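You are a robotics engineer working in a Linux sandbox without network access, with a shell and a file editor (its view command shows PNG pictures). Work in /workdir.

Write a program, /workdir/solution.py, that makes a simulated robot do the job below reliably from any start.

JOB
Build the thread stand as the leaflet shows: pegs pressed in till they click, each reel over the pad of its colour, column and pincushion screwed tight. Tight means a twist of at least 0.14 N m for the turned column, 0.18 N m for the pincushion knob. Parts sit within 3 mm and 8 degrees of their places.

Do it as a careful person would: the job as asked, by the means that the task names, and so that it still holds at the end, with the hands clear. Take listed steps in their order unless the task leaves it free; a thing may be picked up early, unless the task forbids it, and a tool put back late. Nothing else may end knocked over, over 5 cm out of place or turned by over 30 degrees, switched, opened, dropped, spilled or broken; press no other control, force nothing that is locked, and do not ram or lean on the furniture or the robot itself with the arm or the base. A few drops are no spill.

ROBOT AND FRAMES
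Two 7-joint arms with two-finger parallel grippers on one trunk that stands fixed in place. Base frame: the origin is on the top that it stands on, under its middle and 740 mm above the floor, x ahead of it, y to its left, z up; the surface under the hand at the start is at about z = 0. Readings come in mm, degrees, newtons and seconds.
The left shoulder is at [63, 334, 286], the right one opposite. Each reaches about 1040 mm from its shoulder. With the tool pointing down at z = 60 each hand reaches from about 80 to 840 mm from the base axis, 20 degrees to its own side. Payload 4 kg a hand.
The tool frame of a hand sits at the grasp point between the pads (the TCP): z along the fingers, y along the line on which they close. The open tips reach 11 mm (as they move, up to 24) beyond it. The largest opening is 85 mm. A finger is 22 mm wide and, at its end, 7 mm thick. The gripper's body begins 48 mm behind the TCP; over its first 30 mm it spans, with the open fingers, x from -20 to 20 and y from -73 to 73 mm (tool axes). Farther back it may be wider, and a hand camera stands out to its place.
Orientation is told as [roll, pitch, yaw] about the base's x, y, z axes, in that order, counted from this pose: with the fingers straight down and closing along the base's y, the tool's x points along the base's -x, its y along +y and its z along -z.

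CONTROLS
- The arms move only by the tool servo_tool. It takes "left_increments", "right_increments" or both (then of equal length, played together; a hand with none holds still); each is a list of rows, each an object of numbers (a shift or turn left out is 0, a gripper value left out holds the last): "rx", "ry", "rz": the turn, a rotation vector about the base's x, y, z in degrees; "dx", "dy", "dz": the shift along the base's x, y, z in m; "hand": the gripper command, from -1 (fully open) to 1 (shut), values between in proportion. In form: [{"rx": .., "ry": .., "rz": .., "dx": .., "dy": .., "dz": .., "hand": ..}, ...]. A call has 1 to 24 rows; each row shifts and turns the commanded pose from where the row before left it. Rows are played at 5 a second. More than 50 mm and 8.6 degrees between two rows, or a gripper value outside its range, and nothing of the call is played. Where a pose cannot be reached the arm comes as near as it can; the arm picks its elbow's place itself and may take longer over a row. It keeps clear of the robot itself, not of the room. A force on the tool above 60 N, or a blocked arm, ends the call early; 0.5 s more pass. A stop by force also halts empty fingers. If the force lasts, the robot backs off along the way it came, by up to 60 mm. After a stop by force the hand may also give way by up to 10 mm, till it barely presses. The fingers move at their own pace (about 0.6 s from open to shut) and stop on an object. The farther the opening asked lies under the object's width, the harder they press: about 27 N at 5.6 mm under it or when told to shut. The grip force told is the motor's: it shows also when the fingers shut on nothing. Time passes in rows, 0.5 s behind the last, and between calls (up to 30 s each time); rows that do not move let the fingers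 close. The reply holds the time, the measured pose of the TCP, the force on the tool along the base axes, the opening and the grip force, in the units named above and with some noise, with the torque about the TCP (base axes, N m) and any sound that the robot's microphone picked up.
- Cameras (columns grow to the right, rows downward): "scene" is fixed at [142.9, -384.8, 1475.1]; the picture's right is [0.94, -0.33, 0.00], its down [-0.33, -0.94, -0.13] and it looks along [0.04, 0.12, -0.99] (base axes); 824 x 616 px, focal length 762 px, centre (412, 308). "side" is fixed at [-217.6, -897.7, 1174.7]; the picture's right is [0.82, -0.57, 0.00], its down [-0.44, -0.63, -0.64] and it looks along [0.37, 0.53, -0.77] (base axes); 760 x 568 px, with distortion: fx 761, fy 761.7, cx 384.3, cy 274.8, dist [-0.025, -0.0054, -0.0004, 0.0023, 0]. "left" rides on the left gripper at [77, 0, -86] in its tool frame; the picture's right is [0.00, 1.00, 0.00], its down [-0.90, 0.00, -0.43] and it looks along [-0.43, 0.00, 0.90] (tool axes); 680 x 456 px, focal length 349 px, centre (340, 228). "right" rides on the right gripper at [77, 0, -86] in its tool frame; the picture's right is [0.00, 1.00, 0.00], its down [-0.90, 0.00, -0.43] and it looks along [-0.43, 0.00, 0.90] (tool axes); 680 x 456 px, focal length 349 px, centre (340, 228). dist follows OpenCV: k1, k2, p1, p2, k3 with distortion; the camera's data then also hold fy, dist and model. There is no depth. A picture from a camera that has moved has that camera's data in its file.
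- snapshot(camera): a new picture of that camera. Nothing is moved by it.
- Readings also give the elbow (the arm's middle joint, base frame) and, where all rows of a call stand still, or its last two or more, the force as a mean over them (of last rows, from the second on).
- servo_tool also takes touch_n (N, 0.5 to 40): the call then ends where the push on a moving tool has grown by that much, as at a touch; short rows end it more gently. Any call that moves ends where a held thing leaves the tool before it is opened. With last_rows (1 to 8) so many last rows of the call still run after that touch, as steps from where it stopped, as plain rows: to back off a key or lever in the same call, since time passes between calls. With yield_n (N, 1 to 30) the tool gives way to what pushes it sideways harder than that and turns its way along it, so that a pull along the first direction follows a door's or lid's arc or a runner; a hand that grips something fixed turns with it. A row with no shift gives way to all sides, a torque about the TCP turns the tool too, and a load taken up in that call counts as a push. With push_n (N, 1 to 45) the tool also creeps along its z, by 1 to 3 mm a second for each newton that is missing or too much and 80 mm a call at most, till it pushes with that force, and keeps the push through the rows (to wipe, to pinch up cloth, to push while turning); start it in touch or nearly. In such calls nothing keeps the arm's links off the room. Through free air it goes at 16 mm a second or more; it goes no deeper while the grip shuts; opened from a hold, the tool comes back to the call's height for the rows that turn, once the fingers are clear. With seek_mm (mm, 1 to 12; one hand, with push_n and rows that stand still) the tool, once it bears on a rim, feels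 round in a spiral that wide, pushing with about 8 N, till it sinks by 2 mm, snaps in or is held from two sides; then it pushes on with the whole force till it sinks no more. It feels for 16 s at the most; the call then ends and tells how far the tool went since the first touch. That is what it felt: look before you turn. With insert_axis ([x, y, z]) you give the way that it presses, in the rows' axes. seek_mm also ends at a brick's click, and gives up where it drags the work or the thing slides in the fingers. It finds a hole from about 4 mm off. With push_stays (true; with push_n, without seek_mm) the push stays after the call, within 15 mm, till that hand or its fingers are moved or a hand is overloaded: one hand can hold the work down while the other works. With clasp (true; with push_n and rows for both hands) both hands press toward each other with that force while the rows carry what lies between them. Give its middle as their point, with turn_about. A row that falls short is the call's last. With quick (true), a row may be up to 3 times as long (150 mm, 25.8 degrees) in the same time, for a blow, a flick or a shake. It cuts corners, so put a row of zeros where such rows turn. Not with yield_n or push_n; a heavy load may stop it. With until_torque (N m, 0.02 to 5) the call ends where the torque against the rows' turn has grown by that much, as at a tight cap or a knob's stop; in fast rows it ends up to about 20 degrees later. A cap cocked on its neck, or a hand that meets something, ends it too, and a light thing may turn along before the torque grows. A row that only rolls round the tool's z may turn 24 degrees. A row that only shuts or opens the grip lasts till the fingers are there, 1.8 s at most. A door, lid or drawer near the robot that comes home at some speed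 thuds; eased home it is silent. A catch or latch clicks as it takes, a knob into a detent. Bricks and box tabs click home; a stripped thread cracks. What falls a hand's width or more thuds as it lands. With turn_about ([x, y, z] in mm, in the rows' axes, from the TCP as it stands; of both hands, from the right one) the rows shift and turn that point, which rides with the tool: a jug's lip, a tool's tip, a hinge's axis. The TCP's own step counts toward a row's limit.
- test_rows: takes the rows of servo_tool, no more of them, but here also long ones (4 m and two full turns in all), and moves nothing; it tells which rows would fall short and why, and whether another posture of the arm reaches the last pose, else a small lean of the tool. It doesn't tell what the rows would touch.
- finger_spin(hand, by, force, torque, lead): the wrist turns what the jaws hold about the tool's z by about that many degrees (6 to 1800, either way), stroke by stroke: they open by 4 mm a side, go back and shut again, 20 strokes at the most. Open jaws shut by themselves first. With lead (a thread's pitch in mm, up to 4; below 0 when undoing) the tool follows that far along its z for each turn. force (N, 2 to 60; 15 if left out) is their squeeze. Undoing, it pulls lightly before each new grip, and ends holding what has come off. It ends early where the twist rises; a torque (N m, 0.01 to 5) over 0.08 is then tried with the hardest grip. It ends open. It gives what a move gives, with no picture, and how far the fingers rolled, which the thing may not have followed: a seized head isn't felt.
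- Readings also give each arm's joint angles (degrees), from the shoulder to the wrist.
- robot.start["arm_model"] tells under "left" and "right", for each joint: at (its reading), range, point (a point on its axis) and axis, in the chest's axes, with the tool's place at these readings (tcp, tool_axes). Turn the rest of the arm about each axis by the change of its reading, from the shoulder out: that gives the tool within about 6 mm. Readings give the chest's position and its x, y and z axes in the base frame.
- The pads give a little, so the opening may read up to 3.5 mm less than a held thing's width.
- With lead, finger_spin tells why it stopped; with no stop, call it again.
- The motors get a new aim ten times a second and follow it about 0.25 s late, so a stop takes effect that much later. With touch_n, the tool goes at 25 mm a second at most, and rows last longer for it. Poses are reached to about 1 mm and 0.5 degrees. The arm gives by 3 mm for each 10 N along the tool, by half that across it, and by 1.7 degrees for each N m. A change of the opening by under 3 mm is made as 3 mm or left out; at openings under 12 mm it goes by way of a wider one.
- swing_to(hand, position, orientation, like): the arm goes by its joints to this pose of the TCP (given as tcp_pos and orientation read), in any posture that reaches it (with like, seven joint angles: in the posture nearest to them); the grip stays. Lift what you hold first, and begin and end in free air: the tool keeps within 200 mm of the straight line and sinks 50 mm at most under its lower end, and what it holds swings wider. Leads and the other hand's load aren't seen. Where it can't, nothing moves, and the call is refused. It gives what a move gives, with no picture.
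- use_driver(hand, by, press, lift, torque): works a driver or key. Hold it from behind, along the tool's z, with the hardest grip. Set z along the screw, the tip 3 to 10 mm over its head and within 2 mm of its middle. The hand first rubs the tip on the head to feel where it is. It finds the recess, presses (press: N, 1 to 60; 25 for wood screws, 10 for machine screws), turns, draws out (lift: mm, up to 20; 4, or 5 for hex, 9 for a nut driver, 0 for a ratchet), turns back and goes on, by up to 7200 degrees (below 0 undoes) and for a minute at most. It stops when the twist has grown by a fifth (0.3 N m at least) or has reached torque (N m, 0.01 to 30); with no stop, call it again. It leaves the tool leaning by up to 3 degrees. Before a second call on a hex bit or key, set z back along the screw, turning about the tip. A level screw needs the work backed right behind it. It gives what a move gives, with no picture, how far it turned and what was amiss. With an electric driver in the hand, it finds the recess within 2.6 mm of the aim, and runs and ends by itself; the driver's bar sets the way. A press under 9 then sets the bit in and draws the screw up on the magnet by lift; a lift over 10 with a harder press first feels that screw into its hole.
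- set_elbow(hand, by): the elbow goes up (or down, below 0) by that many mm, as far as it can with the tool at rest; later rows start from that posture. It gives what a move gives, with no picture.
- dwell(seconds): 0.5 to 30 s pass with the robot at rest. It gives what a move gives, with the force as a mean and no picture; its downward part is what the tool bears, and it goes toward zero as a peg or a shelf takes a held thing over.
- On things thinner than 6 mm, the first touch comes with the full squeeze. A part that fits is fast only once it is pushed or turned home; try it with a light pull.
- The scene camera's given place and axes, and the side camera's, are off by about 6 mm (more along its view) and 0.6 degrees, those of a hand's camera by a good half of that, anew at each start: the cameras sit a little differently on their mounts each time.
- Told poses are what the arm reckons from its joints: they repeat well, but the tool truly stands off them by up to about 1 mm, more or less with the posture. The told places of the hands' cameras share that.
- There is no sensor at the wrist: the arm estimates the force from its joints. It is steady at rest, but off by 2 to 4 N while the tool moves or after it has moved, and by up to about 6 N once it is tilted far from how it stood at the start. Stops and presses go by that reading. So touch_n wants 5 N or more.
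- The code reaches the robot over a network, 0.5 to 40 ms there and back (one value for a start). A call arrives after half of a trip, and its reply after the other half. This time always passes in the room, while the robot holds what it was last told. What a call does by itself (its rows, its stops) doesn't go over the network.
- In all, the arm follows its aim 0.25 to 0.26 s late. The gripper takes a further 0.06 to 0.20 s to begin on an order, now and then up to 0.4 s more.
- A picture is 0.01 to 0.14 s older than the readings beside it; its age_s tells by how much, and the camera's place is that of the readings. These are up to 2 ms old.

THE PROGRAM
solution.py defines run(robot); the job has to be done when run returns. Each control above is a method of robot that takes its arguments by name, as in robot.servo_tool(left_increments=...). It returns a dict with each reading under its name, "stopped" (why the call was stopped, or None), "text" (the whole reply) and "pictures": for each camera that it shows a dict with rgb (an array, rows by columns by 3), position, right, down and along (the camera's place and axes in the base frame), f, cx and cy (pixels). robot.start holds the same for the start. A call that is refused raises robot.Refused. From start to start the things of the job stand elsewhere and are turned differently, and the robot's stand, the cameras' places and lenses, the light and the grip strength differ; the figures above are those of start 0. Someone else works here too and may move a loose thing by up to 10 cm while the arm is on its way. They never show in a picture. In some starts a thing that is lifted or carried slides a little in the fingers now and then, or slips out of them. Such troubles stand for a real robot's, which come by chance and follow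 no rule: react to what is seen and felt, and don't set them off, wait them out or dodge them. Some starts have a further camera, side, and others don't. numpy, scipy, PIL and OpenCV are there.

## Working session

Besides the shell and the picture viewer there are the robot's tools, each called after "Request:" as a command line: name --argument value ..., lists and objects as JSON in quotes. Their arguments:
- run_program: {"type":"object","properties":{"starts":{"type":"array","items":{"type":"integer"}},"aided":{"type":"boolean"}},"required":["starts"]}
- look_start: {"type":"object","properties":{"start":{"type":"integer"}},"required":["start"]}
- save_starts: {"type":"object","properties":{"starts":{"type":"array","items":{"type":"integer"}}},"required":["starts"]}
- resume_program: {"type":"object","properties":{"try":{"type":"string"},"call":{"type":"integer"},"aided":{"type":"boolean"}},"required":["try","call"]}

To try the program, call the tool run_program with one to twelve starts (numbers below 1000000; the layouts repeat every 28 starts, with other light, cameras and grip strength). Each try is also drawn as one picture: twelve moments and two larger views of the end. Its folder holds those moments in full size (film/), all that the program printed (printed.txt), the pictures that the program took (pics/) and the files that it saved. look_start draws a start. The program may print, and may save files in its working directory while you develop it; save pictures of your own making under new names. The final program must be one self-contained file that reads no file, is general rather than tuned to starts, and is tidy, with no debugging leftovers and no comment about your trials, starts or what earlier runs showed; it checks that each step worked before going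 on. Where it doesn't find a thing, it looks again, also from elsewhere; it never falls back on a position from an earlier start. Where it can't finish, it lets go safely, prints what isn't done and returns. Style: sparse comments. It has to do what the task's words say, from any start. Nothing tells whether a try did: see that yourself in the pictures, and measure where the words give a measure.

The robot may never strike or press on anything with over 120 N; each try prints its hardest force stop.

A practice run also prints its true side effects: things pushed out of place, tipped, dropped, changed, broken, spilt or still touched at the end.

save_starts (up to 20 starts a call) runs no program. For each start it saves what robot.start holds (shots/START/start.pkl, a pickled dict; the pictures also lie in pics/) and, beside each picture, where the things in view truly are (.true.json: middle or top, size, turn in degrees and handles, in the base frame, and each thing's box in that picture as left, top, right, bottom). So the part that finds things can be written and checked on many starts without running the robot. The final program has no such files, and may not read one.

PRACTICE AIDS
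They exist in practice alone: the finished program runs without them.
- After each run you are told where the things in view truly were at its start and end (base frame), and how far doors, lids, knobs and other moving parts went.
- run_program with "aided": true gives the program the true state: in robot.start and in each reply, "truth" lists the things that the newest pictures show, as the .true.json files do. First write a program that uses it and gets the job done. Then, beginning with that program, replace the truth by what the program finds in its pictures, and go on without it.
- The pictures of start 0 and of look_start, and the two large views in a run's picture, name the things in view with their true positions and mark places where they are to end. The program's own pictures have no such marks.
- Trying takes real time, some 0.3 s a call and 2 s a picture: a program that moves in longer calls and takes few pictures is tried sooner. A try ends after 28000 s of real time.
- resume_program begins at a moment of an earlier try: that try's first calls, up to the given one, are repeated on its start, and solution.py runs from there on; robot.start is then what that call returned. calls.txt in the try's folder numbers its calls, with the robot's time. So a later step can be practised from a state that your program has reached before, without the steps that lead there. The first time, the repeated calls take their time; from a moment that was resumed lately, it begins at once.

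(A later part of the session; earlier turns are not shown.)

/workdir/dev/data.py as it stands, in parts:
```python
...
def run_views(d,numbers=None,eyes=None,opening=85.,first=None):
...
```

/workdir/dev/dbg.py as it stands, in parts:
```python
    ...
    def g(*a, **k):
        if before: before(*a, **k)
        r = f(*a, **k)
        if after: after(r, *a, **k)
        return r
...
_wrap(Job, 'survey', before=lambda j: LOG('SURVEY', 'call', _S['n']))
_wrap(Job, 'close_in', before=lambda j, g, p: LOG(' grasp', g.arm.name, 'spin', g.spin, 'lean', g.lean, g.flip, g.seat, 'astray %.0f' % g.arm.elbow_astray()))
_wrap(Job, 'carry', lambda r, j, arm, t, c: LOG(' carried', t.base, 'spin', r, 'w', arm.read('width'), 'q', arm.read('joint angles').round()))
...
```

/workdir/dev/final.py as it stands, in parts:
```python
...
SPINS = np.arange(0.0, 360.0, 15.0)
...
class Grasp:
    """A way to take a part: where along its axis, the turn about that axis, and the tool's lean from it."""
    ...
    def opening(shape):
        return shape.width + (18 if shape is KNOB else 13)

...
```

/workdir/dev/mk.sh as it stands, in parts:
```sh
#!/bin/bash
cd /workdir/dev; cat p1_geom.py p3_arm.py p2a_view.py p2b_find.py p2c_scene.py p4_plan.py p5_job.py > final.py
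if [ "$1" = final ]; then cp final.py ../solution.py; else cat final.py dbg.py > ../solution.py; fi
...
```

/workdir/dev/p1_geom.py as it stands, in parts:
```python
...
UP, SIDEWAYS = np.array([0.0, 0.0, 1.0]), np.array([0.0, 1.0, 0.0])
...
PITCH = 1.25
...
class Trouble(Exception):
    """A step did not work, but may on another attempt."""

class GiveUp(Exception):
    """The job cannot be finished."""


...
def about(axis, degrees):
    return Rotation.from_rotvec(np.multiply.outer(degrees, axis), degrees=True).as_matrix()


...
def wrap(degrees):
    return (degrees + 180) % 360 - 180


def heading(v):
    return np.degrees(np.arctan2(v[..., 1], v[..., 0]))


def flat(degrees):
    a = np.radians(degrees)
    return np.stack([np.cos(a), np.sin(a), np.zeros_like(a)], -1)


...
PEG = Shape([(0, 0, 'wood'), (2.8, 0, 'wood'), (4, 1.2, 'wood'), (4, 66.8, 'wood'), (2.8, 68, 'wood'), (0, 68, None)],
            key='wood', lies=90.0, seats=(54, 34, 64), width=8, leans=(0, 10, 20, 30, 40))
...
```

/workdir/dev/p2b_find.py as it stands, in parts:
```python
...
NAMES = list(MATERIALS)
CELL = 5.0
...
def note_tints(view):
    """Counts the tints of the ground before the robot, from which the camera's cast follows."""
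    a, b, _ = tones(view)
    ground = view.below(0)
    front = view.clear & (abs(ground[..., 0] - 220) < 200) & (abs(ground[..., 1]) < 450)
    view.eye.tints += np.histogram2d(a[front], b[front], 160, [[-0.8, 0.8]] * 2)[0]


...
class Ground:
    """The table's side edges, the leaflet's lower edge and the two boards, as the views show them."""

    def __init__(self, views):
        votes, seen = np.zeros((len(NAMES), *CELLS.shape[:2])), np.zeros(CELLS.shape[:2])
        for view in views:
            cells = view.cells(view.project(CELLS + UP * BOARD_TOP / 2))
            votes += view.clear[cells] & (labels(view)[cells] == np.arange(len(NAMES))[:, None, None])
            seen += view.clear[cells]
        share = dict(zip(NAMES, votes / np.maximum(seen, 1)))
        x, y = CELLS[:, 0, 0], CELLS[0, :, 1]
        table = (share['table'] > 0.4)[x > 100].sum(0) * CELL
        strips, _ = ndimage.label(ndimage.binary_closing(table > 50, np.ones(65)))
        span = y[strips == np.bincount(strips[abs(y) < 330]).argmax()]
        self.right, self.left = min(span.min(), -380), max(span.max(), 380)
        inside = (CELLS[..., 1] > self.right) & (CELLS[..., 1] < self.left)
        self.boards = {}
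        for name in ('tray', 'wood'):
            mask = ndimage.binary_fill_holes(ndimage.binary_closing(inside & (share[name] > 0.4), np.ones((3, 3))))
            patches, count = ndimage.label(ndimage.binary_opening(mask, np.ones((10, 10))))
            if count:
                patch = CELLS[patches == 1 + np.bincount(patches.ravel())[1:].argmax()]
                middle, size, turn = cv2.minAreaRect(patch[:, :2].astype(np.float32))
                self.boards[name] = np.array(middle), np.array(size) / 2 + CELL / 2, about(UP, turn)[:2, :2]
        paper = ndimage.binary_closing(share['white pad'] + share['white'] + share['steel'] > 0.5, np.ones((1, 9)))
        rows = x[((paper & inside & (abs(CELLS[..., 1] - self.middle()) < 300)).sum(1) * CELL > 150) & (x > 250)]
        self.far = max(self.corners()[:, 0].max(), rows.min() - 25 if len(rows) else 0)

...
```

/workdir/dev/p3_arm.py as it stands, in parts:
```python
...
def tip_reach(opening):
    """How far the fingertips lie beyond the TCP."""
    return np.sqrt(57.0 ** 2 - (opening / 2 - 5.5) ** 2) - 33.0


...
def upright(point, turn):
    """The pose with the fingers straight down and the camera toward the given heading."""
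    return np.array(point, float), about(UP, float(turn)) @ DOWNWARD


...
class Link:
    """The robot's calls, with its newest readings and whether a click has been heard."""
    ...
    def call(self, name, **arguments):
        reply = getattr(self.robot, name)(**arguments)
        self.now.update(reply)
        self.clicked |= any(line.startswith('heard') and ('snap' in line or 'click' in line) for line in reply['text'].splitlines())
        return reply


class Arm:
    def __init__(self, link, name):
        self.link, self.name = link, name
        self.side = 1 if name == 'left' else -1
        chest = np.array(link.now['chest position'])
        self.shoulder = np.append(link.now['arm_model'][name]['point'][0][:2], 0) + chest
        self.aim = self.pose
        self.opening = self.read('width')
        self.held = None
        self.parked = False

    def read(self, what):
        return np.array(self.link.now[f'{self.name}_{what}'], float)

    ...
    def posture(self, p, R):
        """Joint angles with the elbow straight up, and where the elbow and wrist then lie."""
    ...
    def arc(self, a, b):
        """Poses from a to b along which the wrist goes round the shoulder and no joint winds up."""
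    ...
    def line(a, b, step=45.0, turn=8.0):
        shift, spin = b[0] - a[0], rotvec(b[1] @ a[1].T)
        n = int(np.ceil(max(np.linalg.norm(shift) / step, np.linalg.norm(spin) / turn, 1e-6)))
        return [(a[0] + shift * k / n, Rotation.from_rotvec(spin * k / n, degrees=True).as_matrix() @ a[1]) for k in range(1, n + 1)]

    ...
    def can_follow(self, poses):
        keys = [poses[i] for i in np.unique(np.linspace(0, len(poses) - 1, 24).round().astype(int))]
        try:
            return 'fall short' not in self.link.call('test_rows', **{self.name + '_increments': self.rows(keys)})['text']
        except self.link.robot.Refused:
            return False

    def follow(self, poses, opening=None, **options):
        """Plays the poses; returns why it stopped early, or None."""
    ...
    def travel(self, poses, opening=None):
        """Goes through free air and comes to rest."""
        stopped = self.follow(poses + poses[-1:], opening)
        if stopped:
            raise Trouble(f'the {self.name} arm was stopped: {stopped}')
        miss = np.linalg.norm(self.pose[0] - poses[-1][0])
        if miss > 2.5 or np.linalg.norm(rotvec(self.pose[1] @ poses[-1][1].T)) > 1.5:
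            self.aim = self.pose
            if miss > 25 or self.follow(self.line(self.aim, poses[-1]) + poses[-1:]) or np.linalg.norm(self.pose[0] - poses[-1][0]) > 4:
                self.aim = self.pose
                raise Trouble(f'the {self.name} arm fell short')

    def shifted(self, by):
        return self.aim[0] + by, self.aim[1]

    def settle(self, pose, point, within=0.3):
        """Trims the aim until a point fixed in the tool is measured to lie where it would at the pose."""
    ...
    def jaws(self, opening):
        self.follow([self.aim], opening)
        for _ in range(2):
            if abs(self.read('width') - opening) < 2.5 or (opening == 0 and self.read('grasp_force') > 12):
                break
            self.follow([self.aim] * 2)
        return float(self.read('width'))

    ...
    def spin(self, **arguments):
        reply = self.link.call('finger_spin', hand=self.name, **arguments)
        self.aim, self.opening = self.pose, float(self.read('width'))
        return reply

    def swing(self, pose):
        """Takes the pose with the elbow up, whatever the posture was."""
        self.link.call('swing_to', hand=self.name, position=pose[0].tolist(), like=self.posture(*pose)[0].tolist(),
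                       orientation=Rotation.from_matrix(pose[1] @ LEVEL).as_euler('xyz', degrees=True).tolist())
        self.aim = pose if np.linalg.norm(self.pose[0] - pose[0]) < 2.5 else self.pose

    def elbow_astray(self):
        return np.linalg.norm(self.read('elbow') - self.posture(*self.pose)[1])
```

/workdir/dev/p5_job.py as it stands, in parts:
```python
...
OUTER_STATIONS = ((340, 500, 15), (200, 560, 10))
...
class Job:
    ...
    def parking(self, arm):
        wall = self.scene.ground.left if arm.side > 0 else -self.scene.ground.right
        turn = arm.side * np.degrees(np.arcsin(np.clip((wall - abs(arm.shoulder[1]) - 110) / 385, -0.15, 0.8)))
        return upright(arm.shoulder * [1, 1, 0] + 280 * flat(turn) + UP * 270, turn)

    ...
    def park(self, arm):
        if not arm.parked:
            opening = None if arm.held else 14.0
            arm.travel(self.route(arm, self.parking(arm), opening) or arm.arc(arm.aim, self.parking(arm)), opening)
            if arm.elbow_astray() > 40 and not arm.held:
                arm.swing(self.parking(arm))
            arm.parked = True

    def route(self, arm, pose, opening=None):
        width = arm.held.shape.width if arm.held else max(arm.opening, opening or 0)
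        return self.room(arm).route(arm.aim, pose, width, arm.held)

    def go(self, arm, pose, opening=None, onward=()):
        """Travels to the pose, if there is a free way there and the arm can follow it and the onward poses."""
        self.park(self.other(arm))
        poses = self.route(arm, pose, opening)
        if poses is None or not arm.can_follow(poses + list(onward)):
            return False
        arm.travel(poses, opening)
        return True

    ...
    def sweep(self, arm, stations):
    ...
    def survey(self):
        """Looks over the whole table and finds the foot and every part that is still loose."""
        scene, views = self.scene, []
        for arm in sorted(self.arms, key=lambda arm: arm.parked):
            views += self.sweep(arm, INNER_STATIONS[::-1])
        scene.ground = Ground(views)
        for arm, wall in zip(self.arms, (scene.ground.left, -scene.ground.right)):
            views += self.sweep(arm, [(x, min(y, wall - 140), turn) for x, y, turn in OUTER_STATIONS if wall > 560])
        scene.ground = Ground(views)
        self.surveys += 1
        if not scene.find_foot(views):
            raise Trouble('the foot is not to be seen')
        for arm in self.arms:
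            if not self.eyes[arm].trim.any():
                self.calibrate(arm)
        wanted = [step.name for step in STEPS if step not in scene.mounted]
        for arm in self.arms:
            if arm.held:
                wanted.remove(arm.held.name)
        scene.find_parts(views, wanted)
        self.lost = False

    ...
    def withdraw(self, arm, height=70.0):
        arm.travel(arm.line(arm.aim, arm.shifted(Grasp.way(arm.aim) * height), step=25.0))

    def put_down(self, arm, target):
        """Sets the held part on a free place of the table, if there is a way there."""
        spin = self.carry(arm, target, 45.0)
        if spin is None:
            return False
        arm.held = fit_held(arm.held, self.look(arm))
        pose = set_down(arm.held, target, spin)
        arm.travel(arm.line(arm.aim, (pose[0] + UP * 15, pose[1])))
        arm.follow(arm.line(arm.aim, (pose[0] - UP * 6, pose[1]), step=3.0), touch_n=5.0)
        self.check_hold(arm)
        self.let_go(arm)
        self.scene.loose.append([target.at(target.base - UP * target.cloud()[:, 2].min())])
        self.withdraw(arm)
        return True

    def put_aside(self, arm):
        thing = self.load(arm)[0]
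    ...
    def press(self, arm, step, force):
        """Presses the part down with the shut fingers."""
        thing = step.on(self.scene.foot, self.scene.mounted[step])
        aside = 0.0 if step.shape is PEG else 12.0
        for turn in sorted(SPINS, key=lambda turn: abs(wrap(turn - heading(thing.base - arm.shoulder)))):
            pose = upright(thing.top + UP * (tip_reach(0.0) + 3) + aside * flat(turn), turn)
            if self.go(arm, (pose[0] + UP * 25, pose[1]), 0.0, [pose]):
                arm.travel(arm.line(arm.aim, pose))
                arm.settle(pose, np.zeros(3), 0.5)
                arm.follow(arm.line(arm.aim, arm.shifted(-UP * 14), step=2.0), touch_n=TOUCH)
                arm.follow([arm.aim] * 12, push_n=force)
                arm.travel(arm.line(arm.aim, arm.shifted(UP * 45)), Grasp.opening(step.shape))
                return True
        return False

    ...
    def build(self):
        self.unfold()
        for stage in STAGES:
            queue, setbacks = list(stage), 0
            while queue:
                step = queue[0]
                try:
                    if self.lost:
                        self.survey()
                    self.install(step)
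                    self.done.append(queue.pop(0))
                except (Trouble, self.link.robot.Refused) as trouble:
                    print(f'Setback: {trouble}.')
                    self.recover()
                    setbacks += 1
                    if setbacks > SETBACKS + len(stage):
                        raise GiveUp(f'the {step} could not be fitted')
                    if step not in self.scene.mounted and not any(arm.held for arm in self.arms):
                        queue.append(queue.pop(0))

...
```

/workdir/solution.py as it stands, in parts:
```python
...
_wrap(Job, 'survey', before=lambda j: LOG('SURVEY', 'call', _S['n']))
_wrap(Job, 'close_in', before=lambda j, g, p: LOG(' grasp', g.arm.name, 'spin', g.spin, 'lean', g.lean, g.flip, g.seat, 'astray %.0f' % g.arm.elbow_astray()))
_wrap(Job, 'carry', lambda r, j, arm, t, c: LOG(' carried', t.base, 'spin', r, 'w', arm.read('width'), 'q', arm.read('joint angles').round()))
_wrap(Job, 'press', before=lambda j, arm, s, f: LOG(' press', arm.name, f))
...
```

```bash
cd /workdir/runs; grep -h -E "finger_spin" 011_*/log.txt | grep "asked" | cut -c1-230 | sed 's/the twist at the wrist rose to the torque asked for//g'; for d in 011_start{69,70,71,72,73,74,75,76}; do echo $d; grep -E "TROUBLE|put_down|no route|fall short" $d/log.txt | cut -c1-200; done
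```

```text
[600]    #324 finger_spin r {'by': 720, 'lead': 1.25, 'torque': 0.25} [ 357.9 -144.   107.6] F [0.  0.8 0.8] Tz 0.06 w 37.6   ['fingers rolled: 2.0', 'strokes: 2', 'stopped: the t
[528]    #270 finger_spin r {'by': 720, 'lead': 1.25, 'torque': 0.25} [ 331.1 -185.   102. ] F [-1.3  0.2  1. ] Tz -0.11 w 37.7   ['fingers rolled: 681.0', 'strokes: 6', 'stopped:
[771]    #317 finger_spin r {'by': 720, 'lead': 1.25, 'torque': 0.35} [ 329.3 -185.9  170.9] F [-1.4  1.2  0.5] Tz -0.03 w 67.6   ['fingers rolled: 662.0', 'strokes: 6', 'stopped:
[626]    #333 finger_spin l {'by': 720, 'lead': 1.25, 'torque': 0.25} [ 280.  -217.4  105.6] F [-1.5  1.2  0.7] Tz -0.08 w 36.4   ['fingers rolled: 683.0', 'strokes: 6', 'stopped:
[957]    #435 finger_spin r {'by': 720, 'lead': 1.25, 'torque': 0.35} [ 280.8 -216.7  169.4] F [-0.1  0.5  0.9] Tz 0.10 w 66.4   ['fingers rolled: 693.0', 'strokes: 7', 'stopped: 
[536]    #277 finger_spin l {'by': 720, 'lead': 1.25, 'torque': 0.25} [302.8 -75.5 106.3] F [1.2 0.9 0.4] Tz 0.06 w 37.6   ['fingers rolled: 682.0', 'strokes: 6', 'stopped: the tw
[761]    #316 finger_spin l {'by': 720, 'lead': 1.25, 'torque': 0.35} [303.2 -75.2 171.5] F [-0.3  0.8  0.8] Tz 0.07 w 67.5   ['fingers rolled: 682.0', 'strokes: 6', 'stopped: the
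[587]    #295 finger_spin r {'by': 720, 'lead': 1.25, 'torque': 0.25} [253.5 205.9 106.6] F [ 0.7 -1.6 -0.3] Tz 0.06 w 37.6   ['fingers rolled: 683.0', 'strokes: 6', 'stopped: the
[817]    #334 finger_spin r {'by': 720, 'lead': 1.25, 'torque': 0.35} [253.1 205.9 173. ] F [ 1.  -2.3 -0.4] Tz 0.21 w 66.8   ['fingers rolled: 683.0', 'strokes: 6', 'stopped: the
[573]    #278 finger_spin l {'by': 720, 'lead': 1.25, 'torque': 0.25} [285.5 -68.4 107.3] F [-0.4  1.5  1.3] Tz 0.05 w 36.5   ['fingers rolled: 682.0', 'strokes: 6', 'stopped: the
[828]    #331 finger_spin r {'by': 720, 'lead': 1.25, 'torque': 0.35} [285.5 -67.6 169.6] F [ 2.   0.9 -1.4] Tz 0.08 w 65.9   ['fingers rolled: 662.0', 'strokes: 6', 'stopped: the
[577]    #289 finger_spin l {'by': 720, 'lead': 1.25, 'torque': 0.25} [221.8 -23.5 105.8] F [ 0.3 -0.2 -0.7] Tz 0.06 w 37.6   ['fingers rolled: 684.0', 'strokes: 6', 'stopped: the
[803]    #328 finger_spin l {'by': 720, 'lead': 1.25, 'torque': 0.35} [222.5 -23.4 170.4] F [ 0.3 -0.8 -1.3] Tz 0.20 w 67.6   ['fingers rolled: 681.0', 'strokes: 6', 'stopped: the
[541]    #291 finger_spin l {'by': 720, 'lead': 1.25, 'torque': 0.25} [273.8 -78.1 105.7] F [-0.3 -0.6  1.7] Tz 0.21 w 37.5   ['fingers rolled: 682.0', 'strokes: 6', 'stopped: the
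[838]    #374 finger_spin r {'by': 720, 'lead': 1.25, 'torque': 0.35} [271.3 -77.3 171.4] F [ 0.7 -1.1 -0.7] Tz 0.03 w 67.2   ['fingers rolled: 661.0', 'strokes: 6', 'stopped: the
[622]    #339 finger_spin r {'by': 720, 'lead': 1.25, 'torque': 0.25} [ 349.5 -159.7  103.6] F [-0.1  2.2 -0.9] Tz -0.13 w 37.2   ['fingers rolled: 681.0', 'strokes: 6', 'stopped:
[900]    #409 finger_spin r {'by': 720, 'lead': 1.25, 'torque': 0.35} [ 349.7 -159.   168.8] F [ 0.8 -1.2 -0.8] Tz -0.18 w 66.8   ['fingers rolled: 687.0', 'strokes: 7', 'stopped:
011_start69
011_start70
[312]  put_down [295. 273.  19.] [ 0. -1.  0.]
[359] TROUBLE <run_path>.Trouble: the green reel is not where it was ['in build', 'in g', 'in install', 'in fetch', 'in pick_up', 'in g', 'in close_in']
[647] TROUBLE <run_path>.Trouble: the right arm was stopped: stopped in row 4 (right hand): the held thing left the tool; the commanded pose is now the measured one ['in build', 'in g', 'in install', 
[666] TROUBLE <run_path>.Trouble: the dish is not to be seen ['in build', 'in g', 'in install', 'in fetch', 'in pick_up']
011_start71
011_start72
[256]  put_down [228.7 666.3  19. ] [ 0.7 -0.7  0. ]
[282]  put_down [120. 725.   0.] [0. 0. 1.]
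011_start73
[280]  put_down [78.7 58.7 19. ] [0.7 0.7 0. ]
011_start74
[331]  put_down [345.  75.   0.] [0. 0. 1.]
011_start75
[564] TROUBLE <run_path>.Trouble: the right arm was stopped: stopped in row 4 (right hand): the held thing left the tool; the commanded pose is now the measured one ['in build', 'in g', 'in install', 
011_start76
[370] TROUBLE <run_path>.Trouble: the right arm was stopped: stopped in row 4 (right hand): the held thing left the tool; the commanded pose is now the measured one ['in build', 'in g', 'in install', 
[447] TROUBLE <run_path>.Trouble: the right arm was stopped: stopped in row 4 (right hand): the held thing left the tool; the commanded pose is now the measured one ['in build', 'in g', 'in install', 
[624] TROUBLE <run_path>.Trouble: the dish is not to be seen ['in build', 'in g', 'in install', 'in fetch', 'in pick_up']
```

```bash
cd /workdir/runs; grep -n -A36 "STEP dish" 011_start70/log.txt | cut -c1-210 | head -62 | grep -v "   pic"; grep -n "pic" 011_start70/log.txt | awk -F'[][]' '$2>640 && $2<700' | awk '{printf "%s%s ", $3, substr($4,1,1)}'; echo; grep "foot foot" 011_start70/log.txt | sed -n '4p;6p'; echo; awk -F'[][]' '$2>600 && $2<680' 011_start76/log.txt | cut -c1-200 | tr '\n' ';' | sed 's/  */ /g' | cut -c1-1800;  grep "foot foot" 011_start76/log.txt | sed -n '4p;6p'; grep parts 011_start76/log.txt
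```

```text
243:[627] STEP dish call 335
244-[638]  grasp right spin 15.0 lean -8 False 12 astray 88
246-[638]   refit dish [ 258.6 -576.9   14.4] t0.4 err [-0.4 -1.9 -1.6] tt0 S0.95 moved [-1.8 -0.1 -0.2] 12
247-[643]    #341 servo_tool r {'touch_n': 7.0} [ 260.  -577.6   35.3] F [-0.3 -0.3  2.3] Tz -0.01 w 36.8   
248-[647]    #346 servo_tool r {} [ 260.5 -577.4  101.3] F [-1.2  2.  -2.2] Tz 0.04 w 0.0 stopped in row 4 (right hand): the held thing left the tool; the commanded   
249-[647] TROUBLE <run_path>.Trouble: the right arm was stopped: stopped in row 4 (right hand): the held thing left the tool; the commanded pose is now the measured one ['in build', 'in g', 'in install', 'in fe
250-[649] SURVEY call 348
259-[666]   foot foot [ 281.5 -218.8   17.5] t0.0 err [ 1.5 -1.8 -0.5] tt0 turn -94.4 [0.72] 
260-[666]   foot foot [ 281.4 -218.8   17.5] t0.0 err [ 1.4 -1.8 -0.5] tt0 turn -94.5 [0.72] 
261-[666]   parts 1 knob[ 344. -434.   32.]/1 ground -540.0 425.0 440.0 1
262:[666] STEP dish call 365
263-[666] TROUBLE <run_path>.Trouble: the dish is not to be seen ['in build', 'in g', 'in install', 'in fetch', 'in pick_up']
264-[666] SURVEY call 365
275-[691]   foot foot [ 281.3 -219.    17.5] t0.0 err [ 1.3 -2.  -0.5] tt0 turn -94.5 [0.73] 
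276-[691]   foot foot [ 281.2 -219.    17.5] t0.0 err [ 1.2 -2.  -0.5] tt0 turn -94.5 [0.73] 
277-[691]   parts 2 dish[ 261. -578.   15.]/1 knob[ 344. -435.   31.]/1 ground -840.0 430.0 435.0 2
278:[691] STEP dish call 387
279-[708]  grasp right spin 0.0 lean -8 False 12 astray 89
281-[708]   refit dish [ 257.  -577.1   14.5] t0.4 err [-0.  -1.1 -1.5] tt0 S0.94 moved [-4.   0.4 -0.8] 12
283-[710]   refit dish [ 257.  -577.3   14.7] t0.4 err [ 0.  -1.3 -1.3] tt0 S0.93 moved [ 0.1 -0.2  0.2] 12
284-[714]    #394 servo_tool r {'touch_n': 7.0} [ 258.1 -578.4   36.1] F [1.6 0.8 1.3] Tz -0.02 w 37.6   
285-[722]  carried [ 281.2 -219.   107. ] spin 30.0 w 24.0 q [ 32.   8.   5. 124.  -0.  56.   4.]
287-[722]   held dish [ 279.4 -220.   164.3] t0.2 err [ 0.4 -1.  -0.7] tt0 base [-0.3  0.9 29.8] was [ 1.9 -0.  29.7] tilt -7.7 [0.94, 0.5, 0.46, 0.44, 0.42, 0.95]
288-[722]   foot foot [ 280.8 -218.2   17.5] t0.0 err [ 0.8 -1.2 -0.5] tt0 turn -94.7 [0.8] 
289-[725]    #402 servo_tool r {'touch_n': 7.0} [ 284.5 -215.   164.2] F [0.1 0.3 0.7] Tz -0.02 w 24.0   
290-[729]    #406 servo_tool r {'touch_n': 7.0} [ 283.9 -215.   135.4] F [1.1 1.2 1.7] Tz 0.07 w 24.0 stopped in row 8 (right hand): the force on the tool changed by as much as   
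292-[731]   foot foot [ 281.  -218.1   17.5] t0.0 err [ 1.  -1.1 -0.5] tt0 turn -94.5 [0.86] 
293-[731]   height 105.4 dish [ 280.9 -217.5  113.4] t0.0 err [-0.1 -0.5 -1.6] tt0 [0.95, 0.95, 0.37, 0.32, 0.3, 0.26, 0.26]
294-[731] STEP knob call 409
295-[736]  grasp right spin 165.0 lean -10 False 35 astray 56
297-[736]   refit knob [ 341.4 -435.    32.1] t0.8 err [ 0.4 -1.  -0.9] tt0 S0.72 moved [-2.8 -0.2  0.6] 2
298-[740]    #413 servo_tool r {'touch_n': 7.0} [ 342.6 -434.3   51. ] F [0.  0.9 2.6] Tz -0.01 w 64.0   
299-[746]  carried [ 281.  -218.1  130. ] spin 30.0 w 46.0 q [ 33.   8.   7. 121.  -0.  62.   3.]
301-[746]   held knob [ 281.2 -219.   181.2] t0.9 err [ 0.2 -1.  -0.8] tt1 base [ 6.1  0.8 43.6] was [ 6.3 -0.  44. ] tilt -9.5 [0.78, 0.77, 0.41, 0.32, 0.41, 0.77]
302-[746]   foot foot [ 280.9 -217.9   17.5] t0.0 err [ 0.9 -0.9 -0.5] tt0 turn -94.6 [0.74] 
303-[749]    #420 servo_tool r {'touch_n': 7.0} [ 281.6 -216.   178.4] F [-0.3  1.4  0.6] Tz 0.00 w 46.0   
304-[752]    #424 servo_tool r {'touch_n': 7.0} [ 281.6 -216.4  174. ] F [ 0.5 -1.3  1.1] Tz -0.12 w 46.0 stopped in row 2 (right hand): the force on the tool changed by as much as   
<run_path>.Trouble:t 69r 70r 71r 72r 73l 74l 75l 76l <run_path>.Trouble:t 77l 78l 79l 80l 81r 82r 83r 84r 85r 86r 
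[59]   foot foot [ 281.5 -218.4   17.5] t0.0 err [ 1.5 -1.4 -0.5] tt0 turn -95.3 [0.91] [ 1.5  4.1 -4.5  0.   0.2  0.1]
[78]   foot foot [ 281.  -218.2   17.5] t0.0 err [ 1.  -1.2 -0.5] tt0 turn -94.6 [0.93] [ 1.4  1.   0.6 -0.3 -0.2 -0.1]

[622] #339 finger_spin r {'by': 720, 'lead': 1.25, 'torque': 0.25} [ 349.5 -159.7 103.6] F [-0.1 2.2 -0.9] Tz -0.13 w 37.2 the twist at the wrist rose to the torque asked for ['fingers rolled: 6;[624] pic 73 right;[624] foot foot [ 349.5 -159.1 17.5] t0.0 err [-0.5 -0.1 -0.5] tt0 turn 99.5 [0.78] ;[624] height 21.0 column [ 349.4 -159.2 75.5] t0.0 err [-0.6 -0.2 -1.5] tt0 [0.71, 0.73, 0.52, 0.52];[624] STEP dish call 341;[624] TROUBLE <run_path>.Trouble: the dish is not to be seen ['in build', 'in g', 'in install', 'in fetch', 'in pick_up'];[625] SURVEY call 342;[630] pic 74 right;[631] pic 75 right;[633] pic 76 right;[634] pic 77 right;[638] pic 78 left;[639] pic 79 left;[641] pic 80 left;[642] pic 81 left;[644] pic 82 right;[646] pic 83 right;[646] foot foot [ 349.9 -159.3 17.5] t0.0 err [-0.1 -0.3 -0.5] tt0 turn 99.6 [0.68] ;[646] foot foot [ 349.9 -159.3 17.5] t0.0 err [-0.1 -0.3 -0.5] tt0 turn 99.6 [0.67] ;[646] parts 2 dish[ 320. -559. 16.]/0 knob[ 408. -306. 31.]/2 ground -810.0 480.0 475.0 5;[646] STEP dish call 364;[658] grasp right spin 135.0 lean -8 False 12 astray 161;[658] pic 84 right;[658] refit dish [ 321. -558.3 15.2] t0.6 err [-1. 0.7 -0.8] tt0 S0.85 moved [ 1.2 1.1 -0.4] 12;[663] #369 servo_tool r {'touch_n': 7.0} [ 323.5 -558.8 36.4] F [1.6 0.8 0.9] Tz -0.12 w 37.6 ;[669] carried [ 349.9 -159.3 107. ] spin 30.0 w 23.7 q [161. -33. 111. 111. 31. 67. -33.];[669] pic 85 right;[669] held dish [ 349.6 -158.3 164.2] t0.3 err [-1.4 0.7 -0.8] tt0 base [ 1.8 -1. 29.3] was [ 1.4 0. 29.4] tilt -7.4 [0.83, 0.83, 0.32, 0.41, 0.34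, 0.85];[669] foot foot [ 349.3 -159.1 17.5] t0.0 err [-0.7 -0.1 -0.5] tt0 turn 99.6 [0.83] ;[672] #375 servo_tool r {'touch_n': 7.0} [ 351.7 -159.2 163.9] F [ 1.3 2. -1.1] Tz -0.09 w 23.7 ;[676] #379 servo_tool r {'touch_n': 7.0} [ 351.7
[61]   foot foot [ 348.8 -159.5   17.5] t0.0 err [-1.2 -0.5 -0.5] tt0 turn 100.2 [0.96] [ 0.   1.5  0.7 -0.2  0.1  0. ]
[80]   foot foot [ 348.8 -158.9   17.5] t0.0 err [-1.2  0.1 -0.5] tt0 turn 99.6 [0.92] [-0.8 -2.4  5.2  0.1  0.2  0.1]
[80]   parts 13 dish[ 320. -559.   16.]/1 knob[ 409. -306.   32.]/1 colu[ 300. -330.   61.]/0 red [329. 170.  30.]/1 yell[272. 195.  30.]/1 gree[410.   9.  29.]/0 blue[119.  -8.  24.]/1 whit[157. 113.  23.]/1 peg[ 223. -529.   42.]/0 peg[ 224. -479.   42.]/0 peg[ 225. -329.   42.]/1 peg[ 225. -379.   42.]/1 peg[ 225. -429.   42.]/1 ground -815.0 480.0 475.0 12
[391]   parts 4 dish[ 321. -559.   17.]/2 knob[ 409. -307.   32.]/1 colu[ 298. -330.   62.]/1 whit[171. 112.  24.]/0 ground -810.0 480.0 475.0 12
[464]   parts 2 knob[ 408. -307.   32.]/2 colu[ 297. -330.   61.]/1 ground -560.0 480.0 475.0 10
[646]   parts 2 dish[ 320. -559.   16.]/0 knob[ 408. -306.   31.]/2 ground -810.0 480.0 475.0 5
```

```bash
cd /workdir/dev; grep -n -E " 6(2[0-9]|5[5-9]|6[0-9])\.[0-9] s" ../runs/011_start76/calls.txt | tr '\n' ';' | cut -c1-900; cat > e6.py <<'E'
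def run(robot):
    np.set_printoptions(precision=2,suppress=True,linewidth=200)
    import pickle
    s=dict(robot.start)
    if 'arm_model' not in s: s['arm_model']={'left':{'point':[[60,330,0]]},'right':{'point':[[60,-330,0]]}}
    robot.start.update(s)
    link=Link(robot); A={h:Arm(link,h) for h in ('left','right')}
    for h,a in A.items():
        for by in (300,):
            print(h,'before',a.read('joint angles'),a.pose[0],'astray %.0f'%a.elbow_astray(),link.now['time_s'])
            r=link.call('set_elbow',hand=h,by=by)
            print(h,'after',a.read('joint angles'),a.pose[0],'astray %.0f'%a.elbow_astray(),link.now['time_s'],r['stopped'],r['text'][:200].replace('\n','|'))
            r=link.call('set_elbow',hand=h,by=by)
            print(h,'again',a.read('joint angles'),a.pose[0],'astray %.0f'%a.elbow_astray(),link.now['time_s'],r['stopped'])
    a=A['right']; a.aim=a.pose
    # twist of the column
    base=np.array([349.6,-159.2,22.]); turn=heading(base-a.shoulder)
    pose=upright(base+UP*(72+tip_reach(24.7)-12),turn)
    a.travel(a.line(a.aim,(np.append(a.aim[0][:2],230),a.aim[1])))
    a.travel(a.arc(a.aim,(np.append(base[:2],230),pose[1])),38)
    print('over',a.read('joint angles'),'astray %.0f'%a.elbow_astray())
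    a.travel(a.line(a.aim,pose)); a.settle(pose,np.zeros(3))
    print('w',a.jaws(0.0))
    r=link.call('dwell',seconds=1.0); t0=r['right_torque'][2]; print('t0',t0)
    for sign,n in ((1,14),(-1,8)):
      for k in range(n):
        a.follow([(a.aim[0],about(UP,sign*(0.3 if k<8 else 1.5))@a.aim[1])]); r=link.call('dwell',seconds=0.6)
        print('%.1f:%.2f'%(heading(a.pose[1][:,0])-turn,r['right_torque'][2]-t0),end=' ')
      print()
E
cat p1_geom.py p3_arm.py e6.py > ../solution.py
```

```text
371:371 622.5 s finger_spin;372:372 623.9 s servo_tool;373:373 623.9 s snapshot;374:374 625.1 s servo_tool;375:375 626.2 s servo_tool;376:376 629.9 s servo_tool;377:377 629.9 s snapshot;397:397 655.3 s servo_tool;398:398 655.3 s test_rows;399:399 658.3 s servo_tool;400:400 658.3 s snapshot;401:401 659.5 s servo_tool;402:402 662.6 s servo_tool;403:403 663.8 s servo_tool;404:404 665.1 s servo_tool;405:405 665.1 s test_rows;406:406 668.9 s servo_tool;407:407 668.9 s snapshot;
```

```bash
cd /workdir/dev; sed -i 's/0.3 if k<8 else 1.5/0.2 if k<10 else 1.5/; s/((1,14),(-1,8))/((1,14),)/' e6.py; cat p1_geom.py p3_arm.py e6.py > ../solution.py
```

```text
(no output)
```

Request:
resume_program --try "011_start76" --call 399

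```text
start 76: the program ran to its end; ended at 698 s after 40 calls; force stops 0; side effects: st column is still touched; picture: runs/012_start76/film.png
truly, at the start (base frame, mm): thread stand foot middle [350.0, -159.0, 18.0], turned -170.0 degrees; red cotton reel middle [329.0, 170.0, 31.0], turned 8.0 degrees; yellow cotton reel middle [272.0, 195.0, 31.0], turned -69.0 degrees; green cotton reel middle [410.0, 9.0, 31.0], turned -106.0 degrees; blue cotton reel middle [118.0, -8.0, 23.0], turned 44.0 degrees; white cotton reel middle [157.0, 113.0, 23.0], turned 22.0 degrees; pin dish middle [322.0, -559.0, 16.0], turned -119.0 degrees; wooden peg middle [225.0, -330.0, 42.0], turned -90.0 degrees; wooden peg middle [225.0, -380.0, 42.0], turned -90.0 degrees; wooden peg middle [225.0, -430.0, 42.0], turned -90.0 degrees; wooden peg middle [225.0, -480.0, 42.0], turned -90.0 degrees; wooden peg middle [225.0, -530.0, 42.0], turned -90.0 degrees; turned column middle [300.0, -330.0, 63.0], turned -90.0 degrees; pincushion knob middle [410.0, -306.0, 33.0], turned -153.0 degrees; thread stand leaflet middle [594.0, -272.0, 133.0], turned -90.0 degrees; thread stand board middle [330.0, -430.0, 12.0], turned -90.0 degrees
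truly, at the end (base frame, mm): thread stand foot middle [350.0, -159.0, 18.0], turned -170.0 degrees; red cotton reel middle [340.0, -105.0, 56.0], turned 0.0 degrees; yellow cotton reel middle [296.0, -151.0, 56.0], turned -34.0 degrees; green cotton reel middle [326.0, -209.0, 56.0], turned -175.0 degrees; blue cotton reel middle [390.0, -197.0, 56.0], turned 89.0 degrees; white cotton reel middle [399.0, -134.0, 56.0], turned -14.0 degrees; pin dish middle [322.0, -559.0, 16.0], turned -119.0 degrees; wooden peg middle [340.0, -105.0, 56.0], turned -82.0 degrees; wooden peg middle [295.0, -152.0, 56.0], turned -79.0 degrees; wooden peg middle [326.0, -209.0, 56.0], turned -53.0 degrees; wooden peg middle [389.0, -197.0, 56.0], turned -25.0 degrees; wooden peg middle [398.0, -133.0, 56.0], turned 10.0 degrees; turned column middle [350.0, -159.0, 77.0], turned -49.0 degrees; pincushion knob middle [409.0, -306.0, 33.0], turned -153.0 degrees; thread stand leaflet middle [594.0, -272.0, 133.0], turned -90.0 degrees; reel board middle [330.0, 100.0, 9.0], turned -90.0 degrees
left before [ -5.   -1.3   1.3 115.1  -0.1  66.    0.3] [338.1 358.6 270.4] astray 6 658.3
left after [ -5.   -1.3   1.3 115.1  -0.1  66.1   0.3] [338.1 358.6 270.3] astray 6 659.1 None time_s: 659.1|left_tcp_pos: [338.1, 358.6, 270.3]|left_orientation: [0.1, 0.2, -174.0]|left_ft_force: [0.4, -1.4, 0.5]|left_torque: [0.36, 0.07, 0.05]|left_width: 14.0|left_grasp_force: 0.0|left_joint
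left again [ -5.   -1.3   1.3 115.1  -0.1  66.1   0.3] [338.1 358.6 270.3] astray 6 660.0 None
right before [100.5 -39.  125.6 115.9  39.6  55.  -21.2] [ 321.8 -560.8  102.2] astray 161 660.0
right after [118.3 -29.9 154.6 115.3  19.7  46.6   0.3] [ 321.9 -560.8  102.2] astray 62 661.7 None time_s: 661.7|left_tcp_pos: [338.1, 358.7, 270.4]|left_orientation: [0.1, 0.2, -174.0]|left_ft_force: [0.5, -1.4, 0.7]|left_torque: [0.39, 0.08, 0.05]|left_width: 14.0|left_grasp_force: 0.1|left_joint
right again [130.1 -28.1 171.  114.9   9.1  45.1  11.4] [ 321.9 -560.7  102.2] astray 17 663.0 None
over [157.9 -14.5 120.1 113.3  14.6  60.2 -13.9] astray 71
w 24.8
t0 -0.14
-0.2:-0.01 -0.0:-0.19 -0.0:-0.19 0.1:-0.22 0.7:-0.20 0.7:-0.18 0.7:-0.17 0.8:-0.22 1.4:-0.20 1.5:-0.19 2.8:-0.21 4.4:-0.20 6.1:-0.24 7.4:-0.26
```

```bash
cd /workdir/dev; cat > e6.py <<'E'
def run(robot):
    np.set_printoptions(precision=2,suppress=True,linewidth=200)
    s=dict(robot.start)
    if 'arm_model' not in s: s['arm_model']={'left':{'point':[[60,330,0]]},'right':{'point':[[60,-330,0]]}}
    robot.start.update(s)
    link=Link(robot); A={h:Arm(link,h) for h in ('left','right')}
    a=A['right']; a.aim=a.pose
    base=np.array([349.6,-159.2,22.]); turn=heading(base-a.shoulder)
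    pose=upright(base+UP*(72+tip_reach(24.7)-12),turn)
    a.travel(a.line(a.aim,(np.append(a.aim[0][:2],230),a.aim[1])))
    t=link.now['time_s']; a.swing(a.aim); print('swing',link.now['time_s']-t,a.read('joint angles'))
    a.travel(a.arc(a.aim,(np.append(base[:2],230),pose[1])),38)
    print('over',a.read('joint angles'),'astray %.0f'%a.elbow_astray())
    a.travel(a.line(a.aim,pose)); a.settle(pose,np.zeros(3))
    def series(tag,steps):
        print(tag,end=' ')
        for k in steps:
            a.follow([(a.aim[0],about(UP,k)@a.aim[1])]); r=link.call('dwell',seconds=0.6)
            print('%.0f:%.2f'%(heading(a.pose[1][:,0])-turn,r['right_torque'][2]),end=' ')
        print()
    series('free ccw',[2.]*5); series('free cw',[-2.]*5)
    print('w',a.jaws(0.0),a.read('grasp_force'))
    series('grip ccw',[2.]*5+[5.]*12); series('grip cw',[-5.]*12+[-2.]*12)
    for tq in (0.25,0.4,0.6,0.9):
        r=a.spin(by=90,lead=PITCH,torque=tq); print(tq,[l for l in r['text'].splitlines() if l.startswith(('fingers','strokes','stopped','heard'))],a.read('joint angles')[6])
E
cat p1_geom.py p3_arm.py e6.py > ../solution.py
```

```text
(no output)
```

Request:
resume_program --try "011_start76" --call 399

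```text
start 76: the program ran to its end; ended at 819 s after 114 calls; force stops 0; side effects: none; picture: runs/013_start76/film.png
truly, at the start (base frame, mm): thread stand foot middle [350.0, -159.0, 18.0], turned -170.0 degrees; red cotton reel middle [329.0, 170.0, 31.0], turned 8.0 degrees; yellow cotton reel middle [272.0, 195.0, 31.0], turned -69.0 degrees; green cotton reel middle [410.0, 9.0, 31.0], turned -106.0 degrees; blue cotton reel middle [118.0, -8.0, 23.0], turned 44.0 degrees; white cotton reel middle [157.0, 113.0, 23.0], turned 22.0 degrees; pin dish middle [322.0, -559.0, 16.0], turned -119.0 degrees; wooden peg middle [225.0, -330.0, 42.0], turned -90.0 degrees; wooden peg middle [225.0, -380.0, 42.0], turned -90.0 degrees; wooden peg middle [225.0, -430.0, 42.0], turned -90.0 degrees; wooden peg middle [225.0, -480.0, 42.0], turned -90.0 degrees; wooden peg middle [225.0, -530.0, 42.0], turned -90.0 degrees; turned column middle [300.0, -330.0, 63.0], turned -90.0 degrees; pincushion knob middle [410.0, -306.0, 33.0], turned -153.0 degrees; thread stand leaflet middle [594.0, -272.0, 133.0], turned -90.0 degrees; thread stand board middle [330.0, -430.0, 12.0], turned -90.0 degrees
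truly, at the end (base frame, mm): thread stand foot middle [350.0, -159.0, 18.0], turned -170.0 degrees; red cotton reel middle [341.0, -105.0, 56.0], turned 0.0 degrees; yellow cotton reel middle [296.0, -151.0, 56.0], turned -35.0 degrees; green cotton reel middle [325.0, -209.0, 56.0], turned -176.0 degrees; blue cotton reel middle [390.0, -197.0, 56.0], turned 88.0 degrees; white cotton reel middle [399.0, -134.0, 56.0], turned -14.0 degrees; pin dish middle [322.0, -559.0, 16.0], turned -119.0 degrees; wooden peg middle [340.0, -105.0, 56.0], turned -82.0 degrees; wooden peg middle [295.0, -151.0, 56.0], turned -79.0 degrees; wooden peg middle [325.0, -208.0, 56.0], turned -53.0 degrees; wooden peg middle [389.0, -197.0, 56.0], turned -26.0 degrees; wooden peg middle [398.0, -133.0, 56.0], turned 10.0 degrees; turned column middle [350.0, -159.0, 77.0], turned -60.0 degrees; pincushion knob middle [409.0, -306.0, 33.0], turned -153.0 degrees; thread stand leaflet middle [594.0, -272.0, 133.0], turned -90.0 degrees; reel board middle [330.0, 100.0, 9.0], turned -90.0 degrees
swing 6.399999999999977 [-38.   15.8   2.3 103.5   1.6  68.1  15.9]
over [  3.9  11.5 -31.2 111.    7.   59.4  -7.9] astray 42
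free ccw 2:-0.22 4:-0.25 6:-0.19 8:-0.24 10:-0.29 
free cw 8:-0.26 6:-0.24 4:-0.24 2:-0.18 -0:-0.15 
w 24.8 37.2
grip ccw 1:-0.45 4:-0.40 6:-0.39 8:-0.37 10:-0.42 15:-0.31 20:-0.31 25:-0.21 30:-0.26 35:-0.30 40:-0.21 45:-0.17 50:-0.02 55:-0.10 60:-0.05 65:-0.11 70:-0.10 
grip cw 65:-0.18 60:-0.16 55:-0.25 50:-0.32 45:-0.30 40:-0.19 35:-0.26 30:-0.31 25:-0.26 20:-0.11 15:-0.03 10:-0.02 8:0.01 6:-0.08 5:-0.01 2:0.07 0:-0.01 -1:0.10 -4:0.13 -6:0.04 -7:0.10 -9:0.19 -12:0.27 -13:0.32 
0.25 ['fingers rolled: 90.0', 'strokes: 2'] -97.2
0.4 ['fingers rolled: 35.0', 'strokes: 2', 'stopped: the twist at the wrist rose to the torque asked for'] -125.2
0.6 ['fingers rolled: 90.0', 'strokes: 2'] -175.5
0.9 ['fingers rolled: 90.0', 'strokes: 2'] -150.8
```

```bash
cd /workdir/runs; for d in 010_start9 011_start70 011_start75 011_start76; do echo $d; grep -E "STEP|TROUBLE|grasp" $d/log.txt | grep -B2 -A2 -E "left the tool" | cut -c1-90; done; echo; grep -h "held " 011_*/log.txt 010_*/log.txt | python3 -c "
import sys,re
import numpy as np
for l in sys.stdin:
    m=re.search(r'held (\w+).*base \[(.*?)\] was \[(.*?)\]',l)
    a,b=[np.array(x.split(),float) for x in m.groups()[1:]]
    if np.linalg.norm(a-b)>3.5: print(m.group(1),(a-b).round(1),end='; ')
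"; cat ../dev/t14.py
```

```text
010_start9
[377] STEP white reel call 256
[381]  grasp right spin 225.0 lean 0 False astray 49
[388] TROUBLE <run_path>.Trouble: the right arm was stopped: stopped in row 4 (right hand)
[411] STEP white reel call 285
[430] TROUBLE Refused: row 16 steps farther than a row can; nothing moved ['in build', 'in
011_start70
[627] STEP dish call 335
[638]  grasp right spin 15.0 lean -8 False 12 astray 88
[647] TROUBLE <run_path>.Trouble: the right arm was stopped: stopped in row 4 (right hand)
[666] STEP dish call 365
[666] TROUBLE <run_path>.Trouble: the dish is not to be seen ['in build', 'in g', 'in inst
011_start75
[542] STEP dish call 293
[554]  grasp right spin 255.0 lean -8 False 12 astray 54
[564] TROUBLE <run_path>.Trouble: the right arm was stopped: stopped in row 4 (right hand)
[586] STEP dish call 329
[602]  grasp right spin 90.0 lean -8 False 12 astray 36
011_start76
[358] STEP white reel call 240
[362]  grasp right spin 180.0 lean 0 False 32 astray 77
[370] TROUBLE <run_path>.Trouble: the right arm was stopped: stopped in row 4 (right hand)
[391] STEP white reel call 270
[413]  grasp right spin 135.0 lean 0 False 32 astray 60
[435] STEP column call 289
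[439]  grasp right spin 315.0 lean -10 False 72 astray 5
[447] TROUBLE <run_path>.Trouble: the right arm was stopped: stopped in row 4 (right hand)
[464] STEP column call 314
[480]  grasp right spin 330.0 lean -10 False 72 astray 14

peg [-2.5  0.3  3.3]; src=open('fake.py').read().split("if __name__")[0]; exec(src)
rng=np.random.default_rng(int(sys.argv[1])); import io,contextlib
for k in range(int(sys.argv[2])):
    s=int(rng.integers(28)); j=make(s); i=int(rng.choice([4,4,4,9,9,10,12])); step=STEPS[i]; sc=j.scene
    for st in STEPS[:i]:
        p=[p for p in sc.loose if p[0].name==st.name]; p=p[rng.integers(len(p))]; sc.loose.remove(p); sc.sockets+=p[1:]; sc.mounted[st]=st.home
    p=[p for p in sc.loose if p[0].name==step.name][0]; sc.loose.remove(p); sc.sockets+=p[1:]
    if step.shape is PEG:
        for q in [q for q in sc.loose if q[0].shape is PEG]: q[0].name='other'
    while True:
        t=rng.random(); xy=(p[0].base*(1-t)+sc.foot.base*t+rng.normal(size=3)*50)*[1,1,0]
        th=lying(step.name,step.shape,rng.random()*360); th=th.at(th.base+xy+UP*sc.ground.height(xy,0))
        from scipy.spatial import cKDTree
        allp=np.concatenate([x.cloud() for x in sc.things()]+trunk(j.arms))
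        if cKDTree(allp).query(th.cloud())[0].min()>4 and gap(th.cloud(),sc.foot.base).min()>79 and sc.ground.holds(xy,60) and xy[0]>0: break
    sc.loose.append([th]); t0=time.time(); j.notes=[]
    try: j.install(step); res='ok'
    except (Trouble,GiveUp) as e: res='FAIL '+str(e)
    print(s,step.name,xy[:2].round(),'r',[int(gap(xy,a.shoulder)) for a in j.arms],'near %.0f'%cKDTree(allp).query(th.cloud())[0].min(),' '.join(j.notes)[:90],res,'%.0fs'%(time.time()-t0),flush=True)Traceback (most recent call last):
  File "<string>", line 6, in <module>
    a,b=[np.array(x.split(),float) for x in m.groups()[1:]]
                                            ^^^^^^^^
AttributeError: 'NoneType' object has no attribute 'groups'
```

```bash
cd /workdir/dev; python - <<'E'
import re
def sub(f,a,b):
    s=open(f).read(); assert s.count(a)==1,(f,a,s.count(a)); open(f,'w').write(s.replace(a,b))
sub('p2b_find.py','''    """The table's side edges, the leaflet's lower edge and the two boards, as the views show them."""

    def __init__(self, views):''','''    """The table's side edges, the leaflet's lower edge and the two boards, as the views show them.

    The edges also keep what was seen earlier, and stay within any wall that a hand has felt.
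    """

    def __init__(self, views, earlier=None):''')
sub('p2b_find.py','''        table = (share['table'] > 0.4)[x > 100].sum(0) * CELL
        strips, _ = ndimage.label(ndimage.binary_closing(table > 50, np.ones(65)))
        span = y[strips == np.bincount(strips[abs(y) < 330]).argmax()]
        self.right, self.left = min(span.min(), -380), max(span.max(), 380)
''','''        counts = dict(zip(NAMES, votes[:, (x > 40) & (x < 340)].sum(1)))
        table = counts['table'] > 2.3 * (counts['steel'] + counts['white'] + counts['white pad']) + 12
        strips, _ = ndimage.label(ndimage.binary_closing(ndimage.binary_opening(table, np.ones(4)) | (abs(y) < 380), np.ones(65)))
        span = [*y[strips == strips[y == 0]], *((earlier.right, earlier.left) if earlier else ())]
        self.felt = earlier.felt if earlier else [-np.inf, np.inf]
        self.right, self.left = np.clip([min(span), max(span)], *self.felt)
''')
sub('p5_job.py','''        scene.ground = Ground(views)
        for arm, wall in zip(self.arms, (scene.ground.left, -scene.ground.right)):
            views += self.sweep(arm, [(x, min(y, wall - 140), turn) for x, y, turn in OUTER_STATIONS if wall > 560])
        scene.ground = Ground(views)
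''','''        scene.ground = Ground(views, scene.ground)
        for arm, wall in zip(self.arms, (scene.ground.left, -scene.ground.right)):
            try:
                views += self.sweep(arm, [(x, min(y, wall - 140), turn) for x, y, turn in OUTER_STATIONS if wall > 560])
            except Stopped:
                scene.ground.felt[arm.side > 0] = arm.pose[0][1] + 60 * arm.side
                raise
        scene.ground = Ground(views, scene.ground)
''')
sub('p1_geom.py','''class GiveUp(Exception):''','''class Stopped(Trouble):
    """An arm met something where free air was expected."""


class GiveUp(Exception):''')
sub('p3_arm.py',"raise Trouble(f'the {self.name} arm was stopped: {stopped}')","raise Stopped(f'the {self.name} arm {stopped.split(\";\")[0]}')")
sub('p3_arm.py','''    def elbow_astray(self):
        return np.linalg.norm(self.read('elbow') - self.posture(*self.pose)[1])''','''    def unwind(self):
        """Rolls the hand back from the end of its range."""
        p, R = self.aim
        roll = self.read('joint angles')[6]
        if abs(roll) > 120:
            self.travel([(p, R @ about(UP, -self.side * roll * share)) for share in (0.35, 0.7)])

    def straighten(self):
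        """Brings the elbow back up, since it drifts as the arm moves."""
        twist = abs(self.read('joint angles')[2])
        if twist > 30 and self.aim[0][2] > 215 and not self.held:
            self.swing(self.aim)
        elif 30 < twist < 85:
            self.link.call('set_elbow', hand=self.name, by=200)''')
sub('p5_job.py','''            if arm.elbow_astray() > 40 and not arm.held:
                arm.swing(self.parking(arm))
''','''            arm.straighten()
''')
sub('p5_job.py','''        poses = self.route(arm, pose, opening)
        if poses is None or not arm.can_follow(poses + list(onward)):
            return False
''','''        arm.straighten()
        poses = self.route(arm, pose, opening)
        if poses is None or not arm.can_follow(poses + list(onward)):
            return False
''')
sub('p5_job.py','''                arm.follow([arm.aim] * 12, push_n=force)
                arm.travel(arm.line(arm.aim, arm.shifted(UP * 45)), Grasp.opening(step.shape))
''','''                # Under load the hand creeps away from its shoulder, which would jam a peg.
                arm.follow(arm.line(arm.aim, arm.shifted(-flat(outward) * force / 6), step=force / 72), push_n=force)
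                arm.follow([arm.shifted(UP * 25)] * 2)
                arm.aim = arm.pose
                arm.travel(arm.line(arm.aim, (pose[0] + UP * 35, pose[1])), Grasp.opening(step.shape))
''')
sub('p5_job.py','''        aside = 0.0 if step.shape is PEG else 12.0
        for turn in sorted(SPINS, key=lambda turn: abs(wrap(turn - heading(thing.base - arm.shoulder)))):''','''        aside, outward = 0.0 if step.shape is PEG else 12.0, heading(thing.base - arm.shoulder)
        for turn in sorted(SPINS, key=lambda turn: abs(wrap(turn - outward))):''')
sub('p5_job.py','''        self.withdraw(arm)
        self.scene.mounted[step] = step.home
''','''        self.withdraw(arm)
        arm.unwind()
        self.scene.mounted[step] = step.home
''')
sub('p5_job.py','''                    self.done.append(queue.pop(0))
''','''                    self.done.append(queue.pop(0))
                    self.surveys = 0
''')
sub('dbg.py',"'astray %.0f' % g.arm.elbow_astray()","'q', g.arm.read('joint angles').round()")
E
cat > t18.py <<'E'
exec(open('lib.py').read())
ds=sorted(glob.glob('../runs/011_*'))+sorted(glob.glob('../runs/010_*'))
for d in ds:
    eyes,views=run_views(os.path.basename(d),range(1,9))
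    for v in views: note_tints(v)
    G=Ground(views); by=G.boards['tray'][0][1]
    print(d[-2:],G.right,round(by-370),G.left,round(by+930),G.far,round(G.boards['tray'][0][0]))
E
python t18.py
```

```text
68 -755.0 -800 480.0 500 470.0 335
69 -760.0 -800 480.0 500 470.0 325
70 -760.0 -855 420.0 445 440.0 302
71 -700.0 -700 580.0 600 475.0 332
72 -450.0 -445 760.0 855 420.0 280
73 -695.0 -698 580.0 602 470.0 328
74 -650.0 -650 630.0 650 425.0 280
75 -710.0 -700 580.0 600 480.0 330
76 -760.0 -802 475.0 498 470.0 325
77 -760.0 -802 475.0 498 480.0 328
58 -695.0 -698 565.0 602 457.5 328
66 -405.0 -400 760.0 900 360.0 225
t9 -710.0 -705 580.0 595 467.5 330
```

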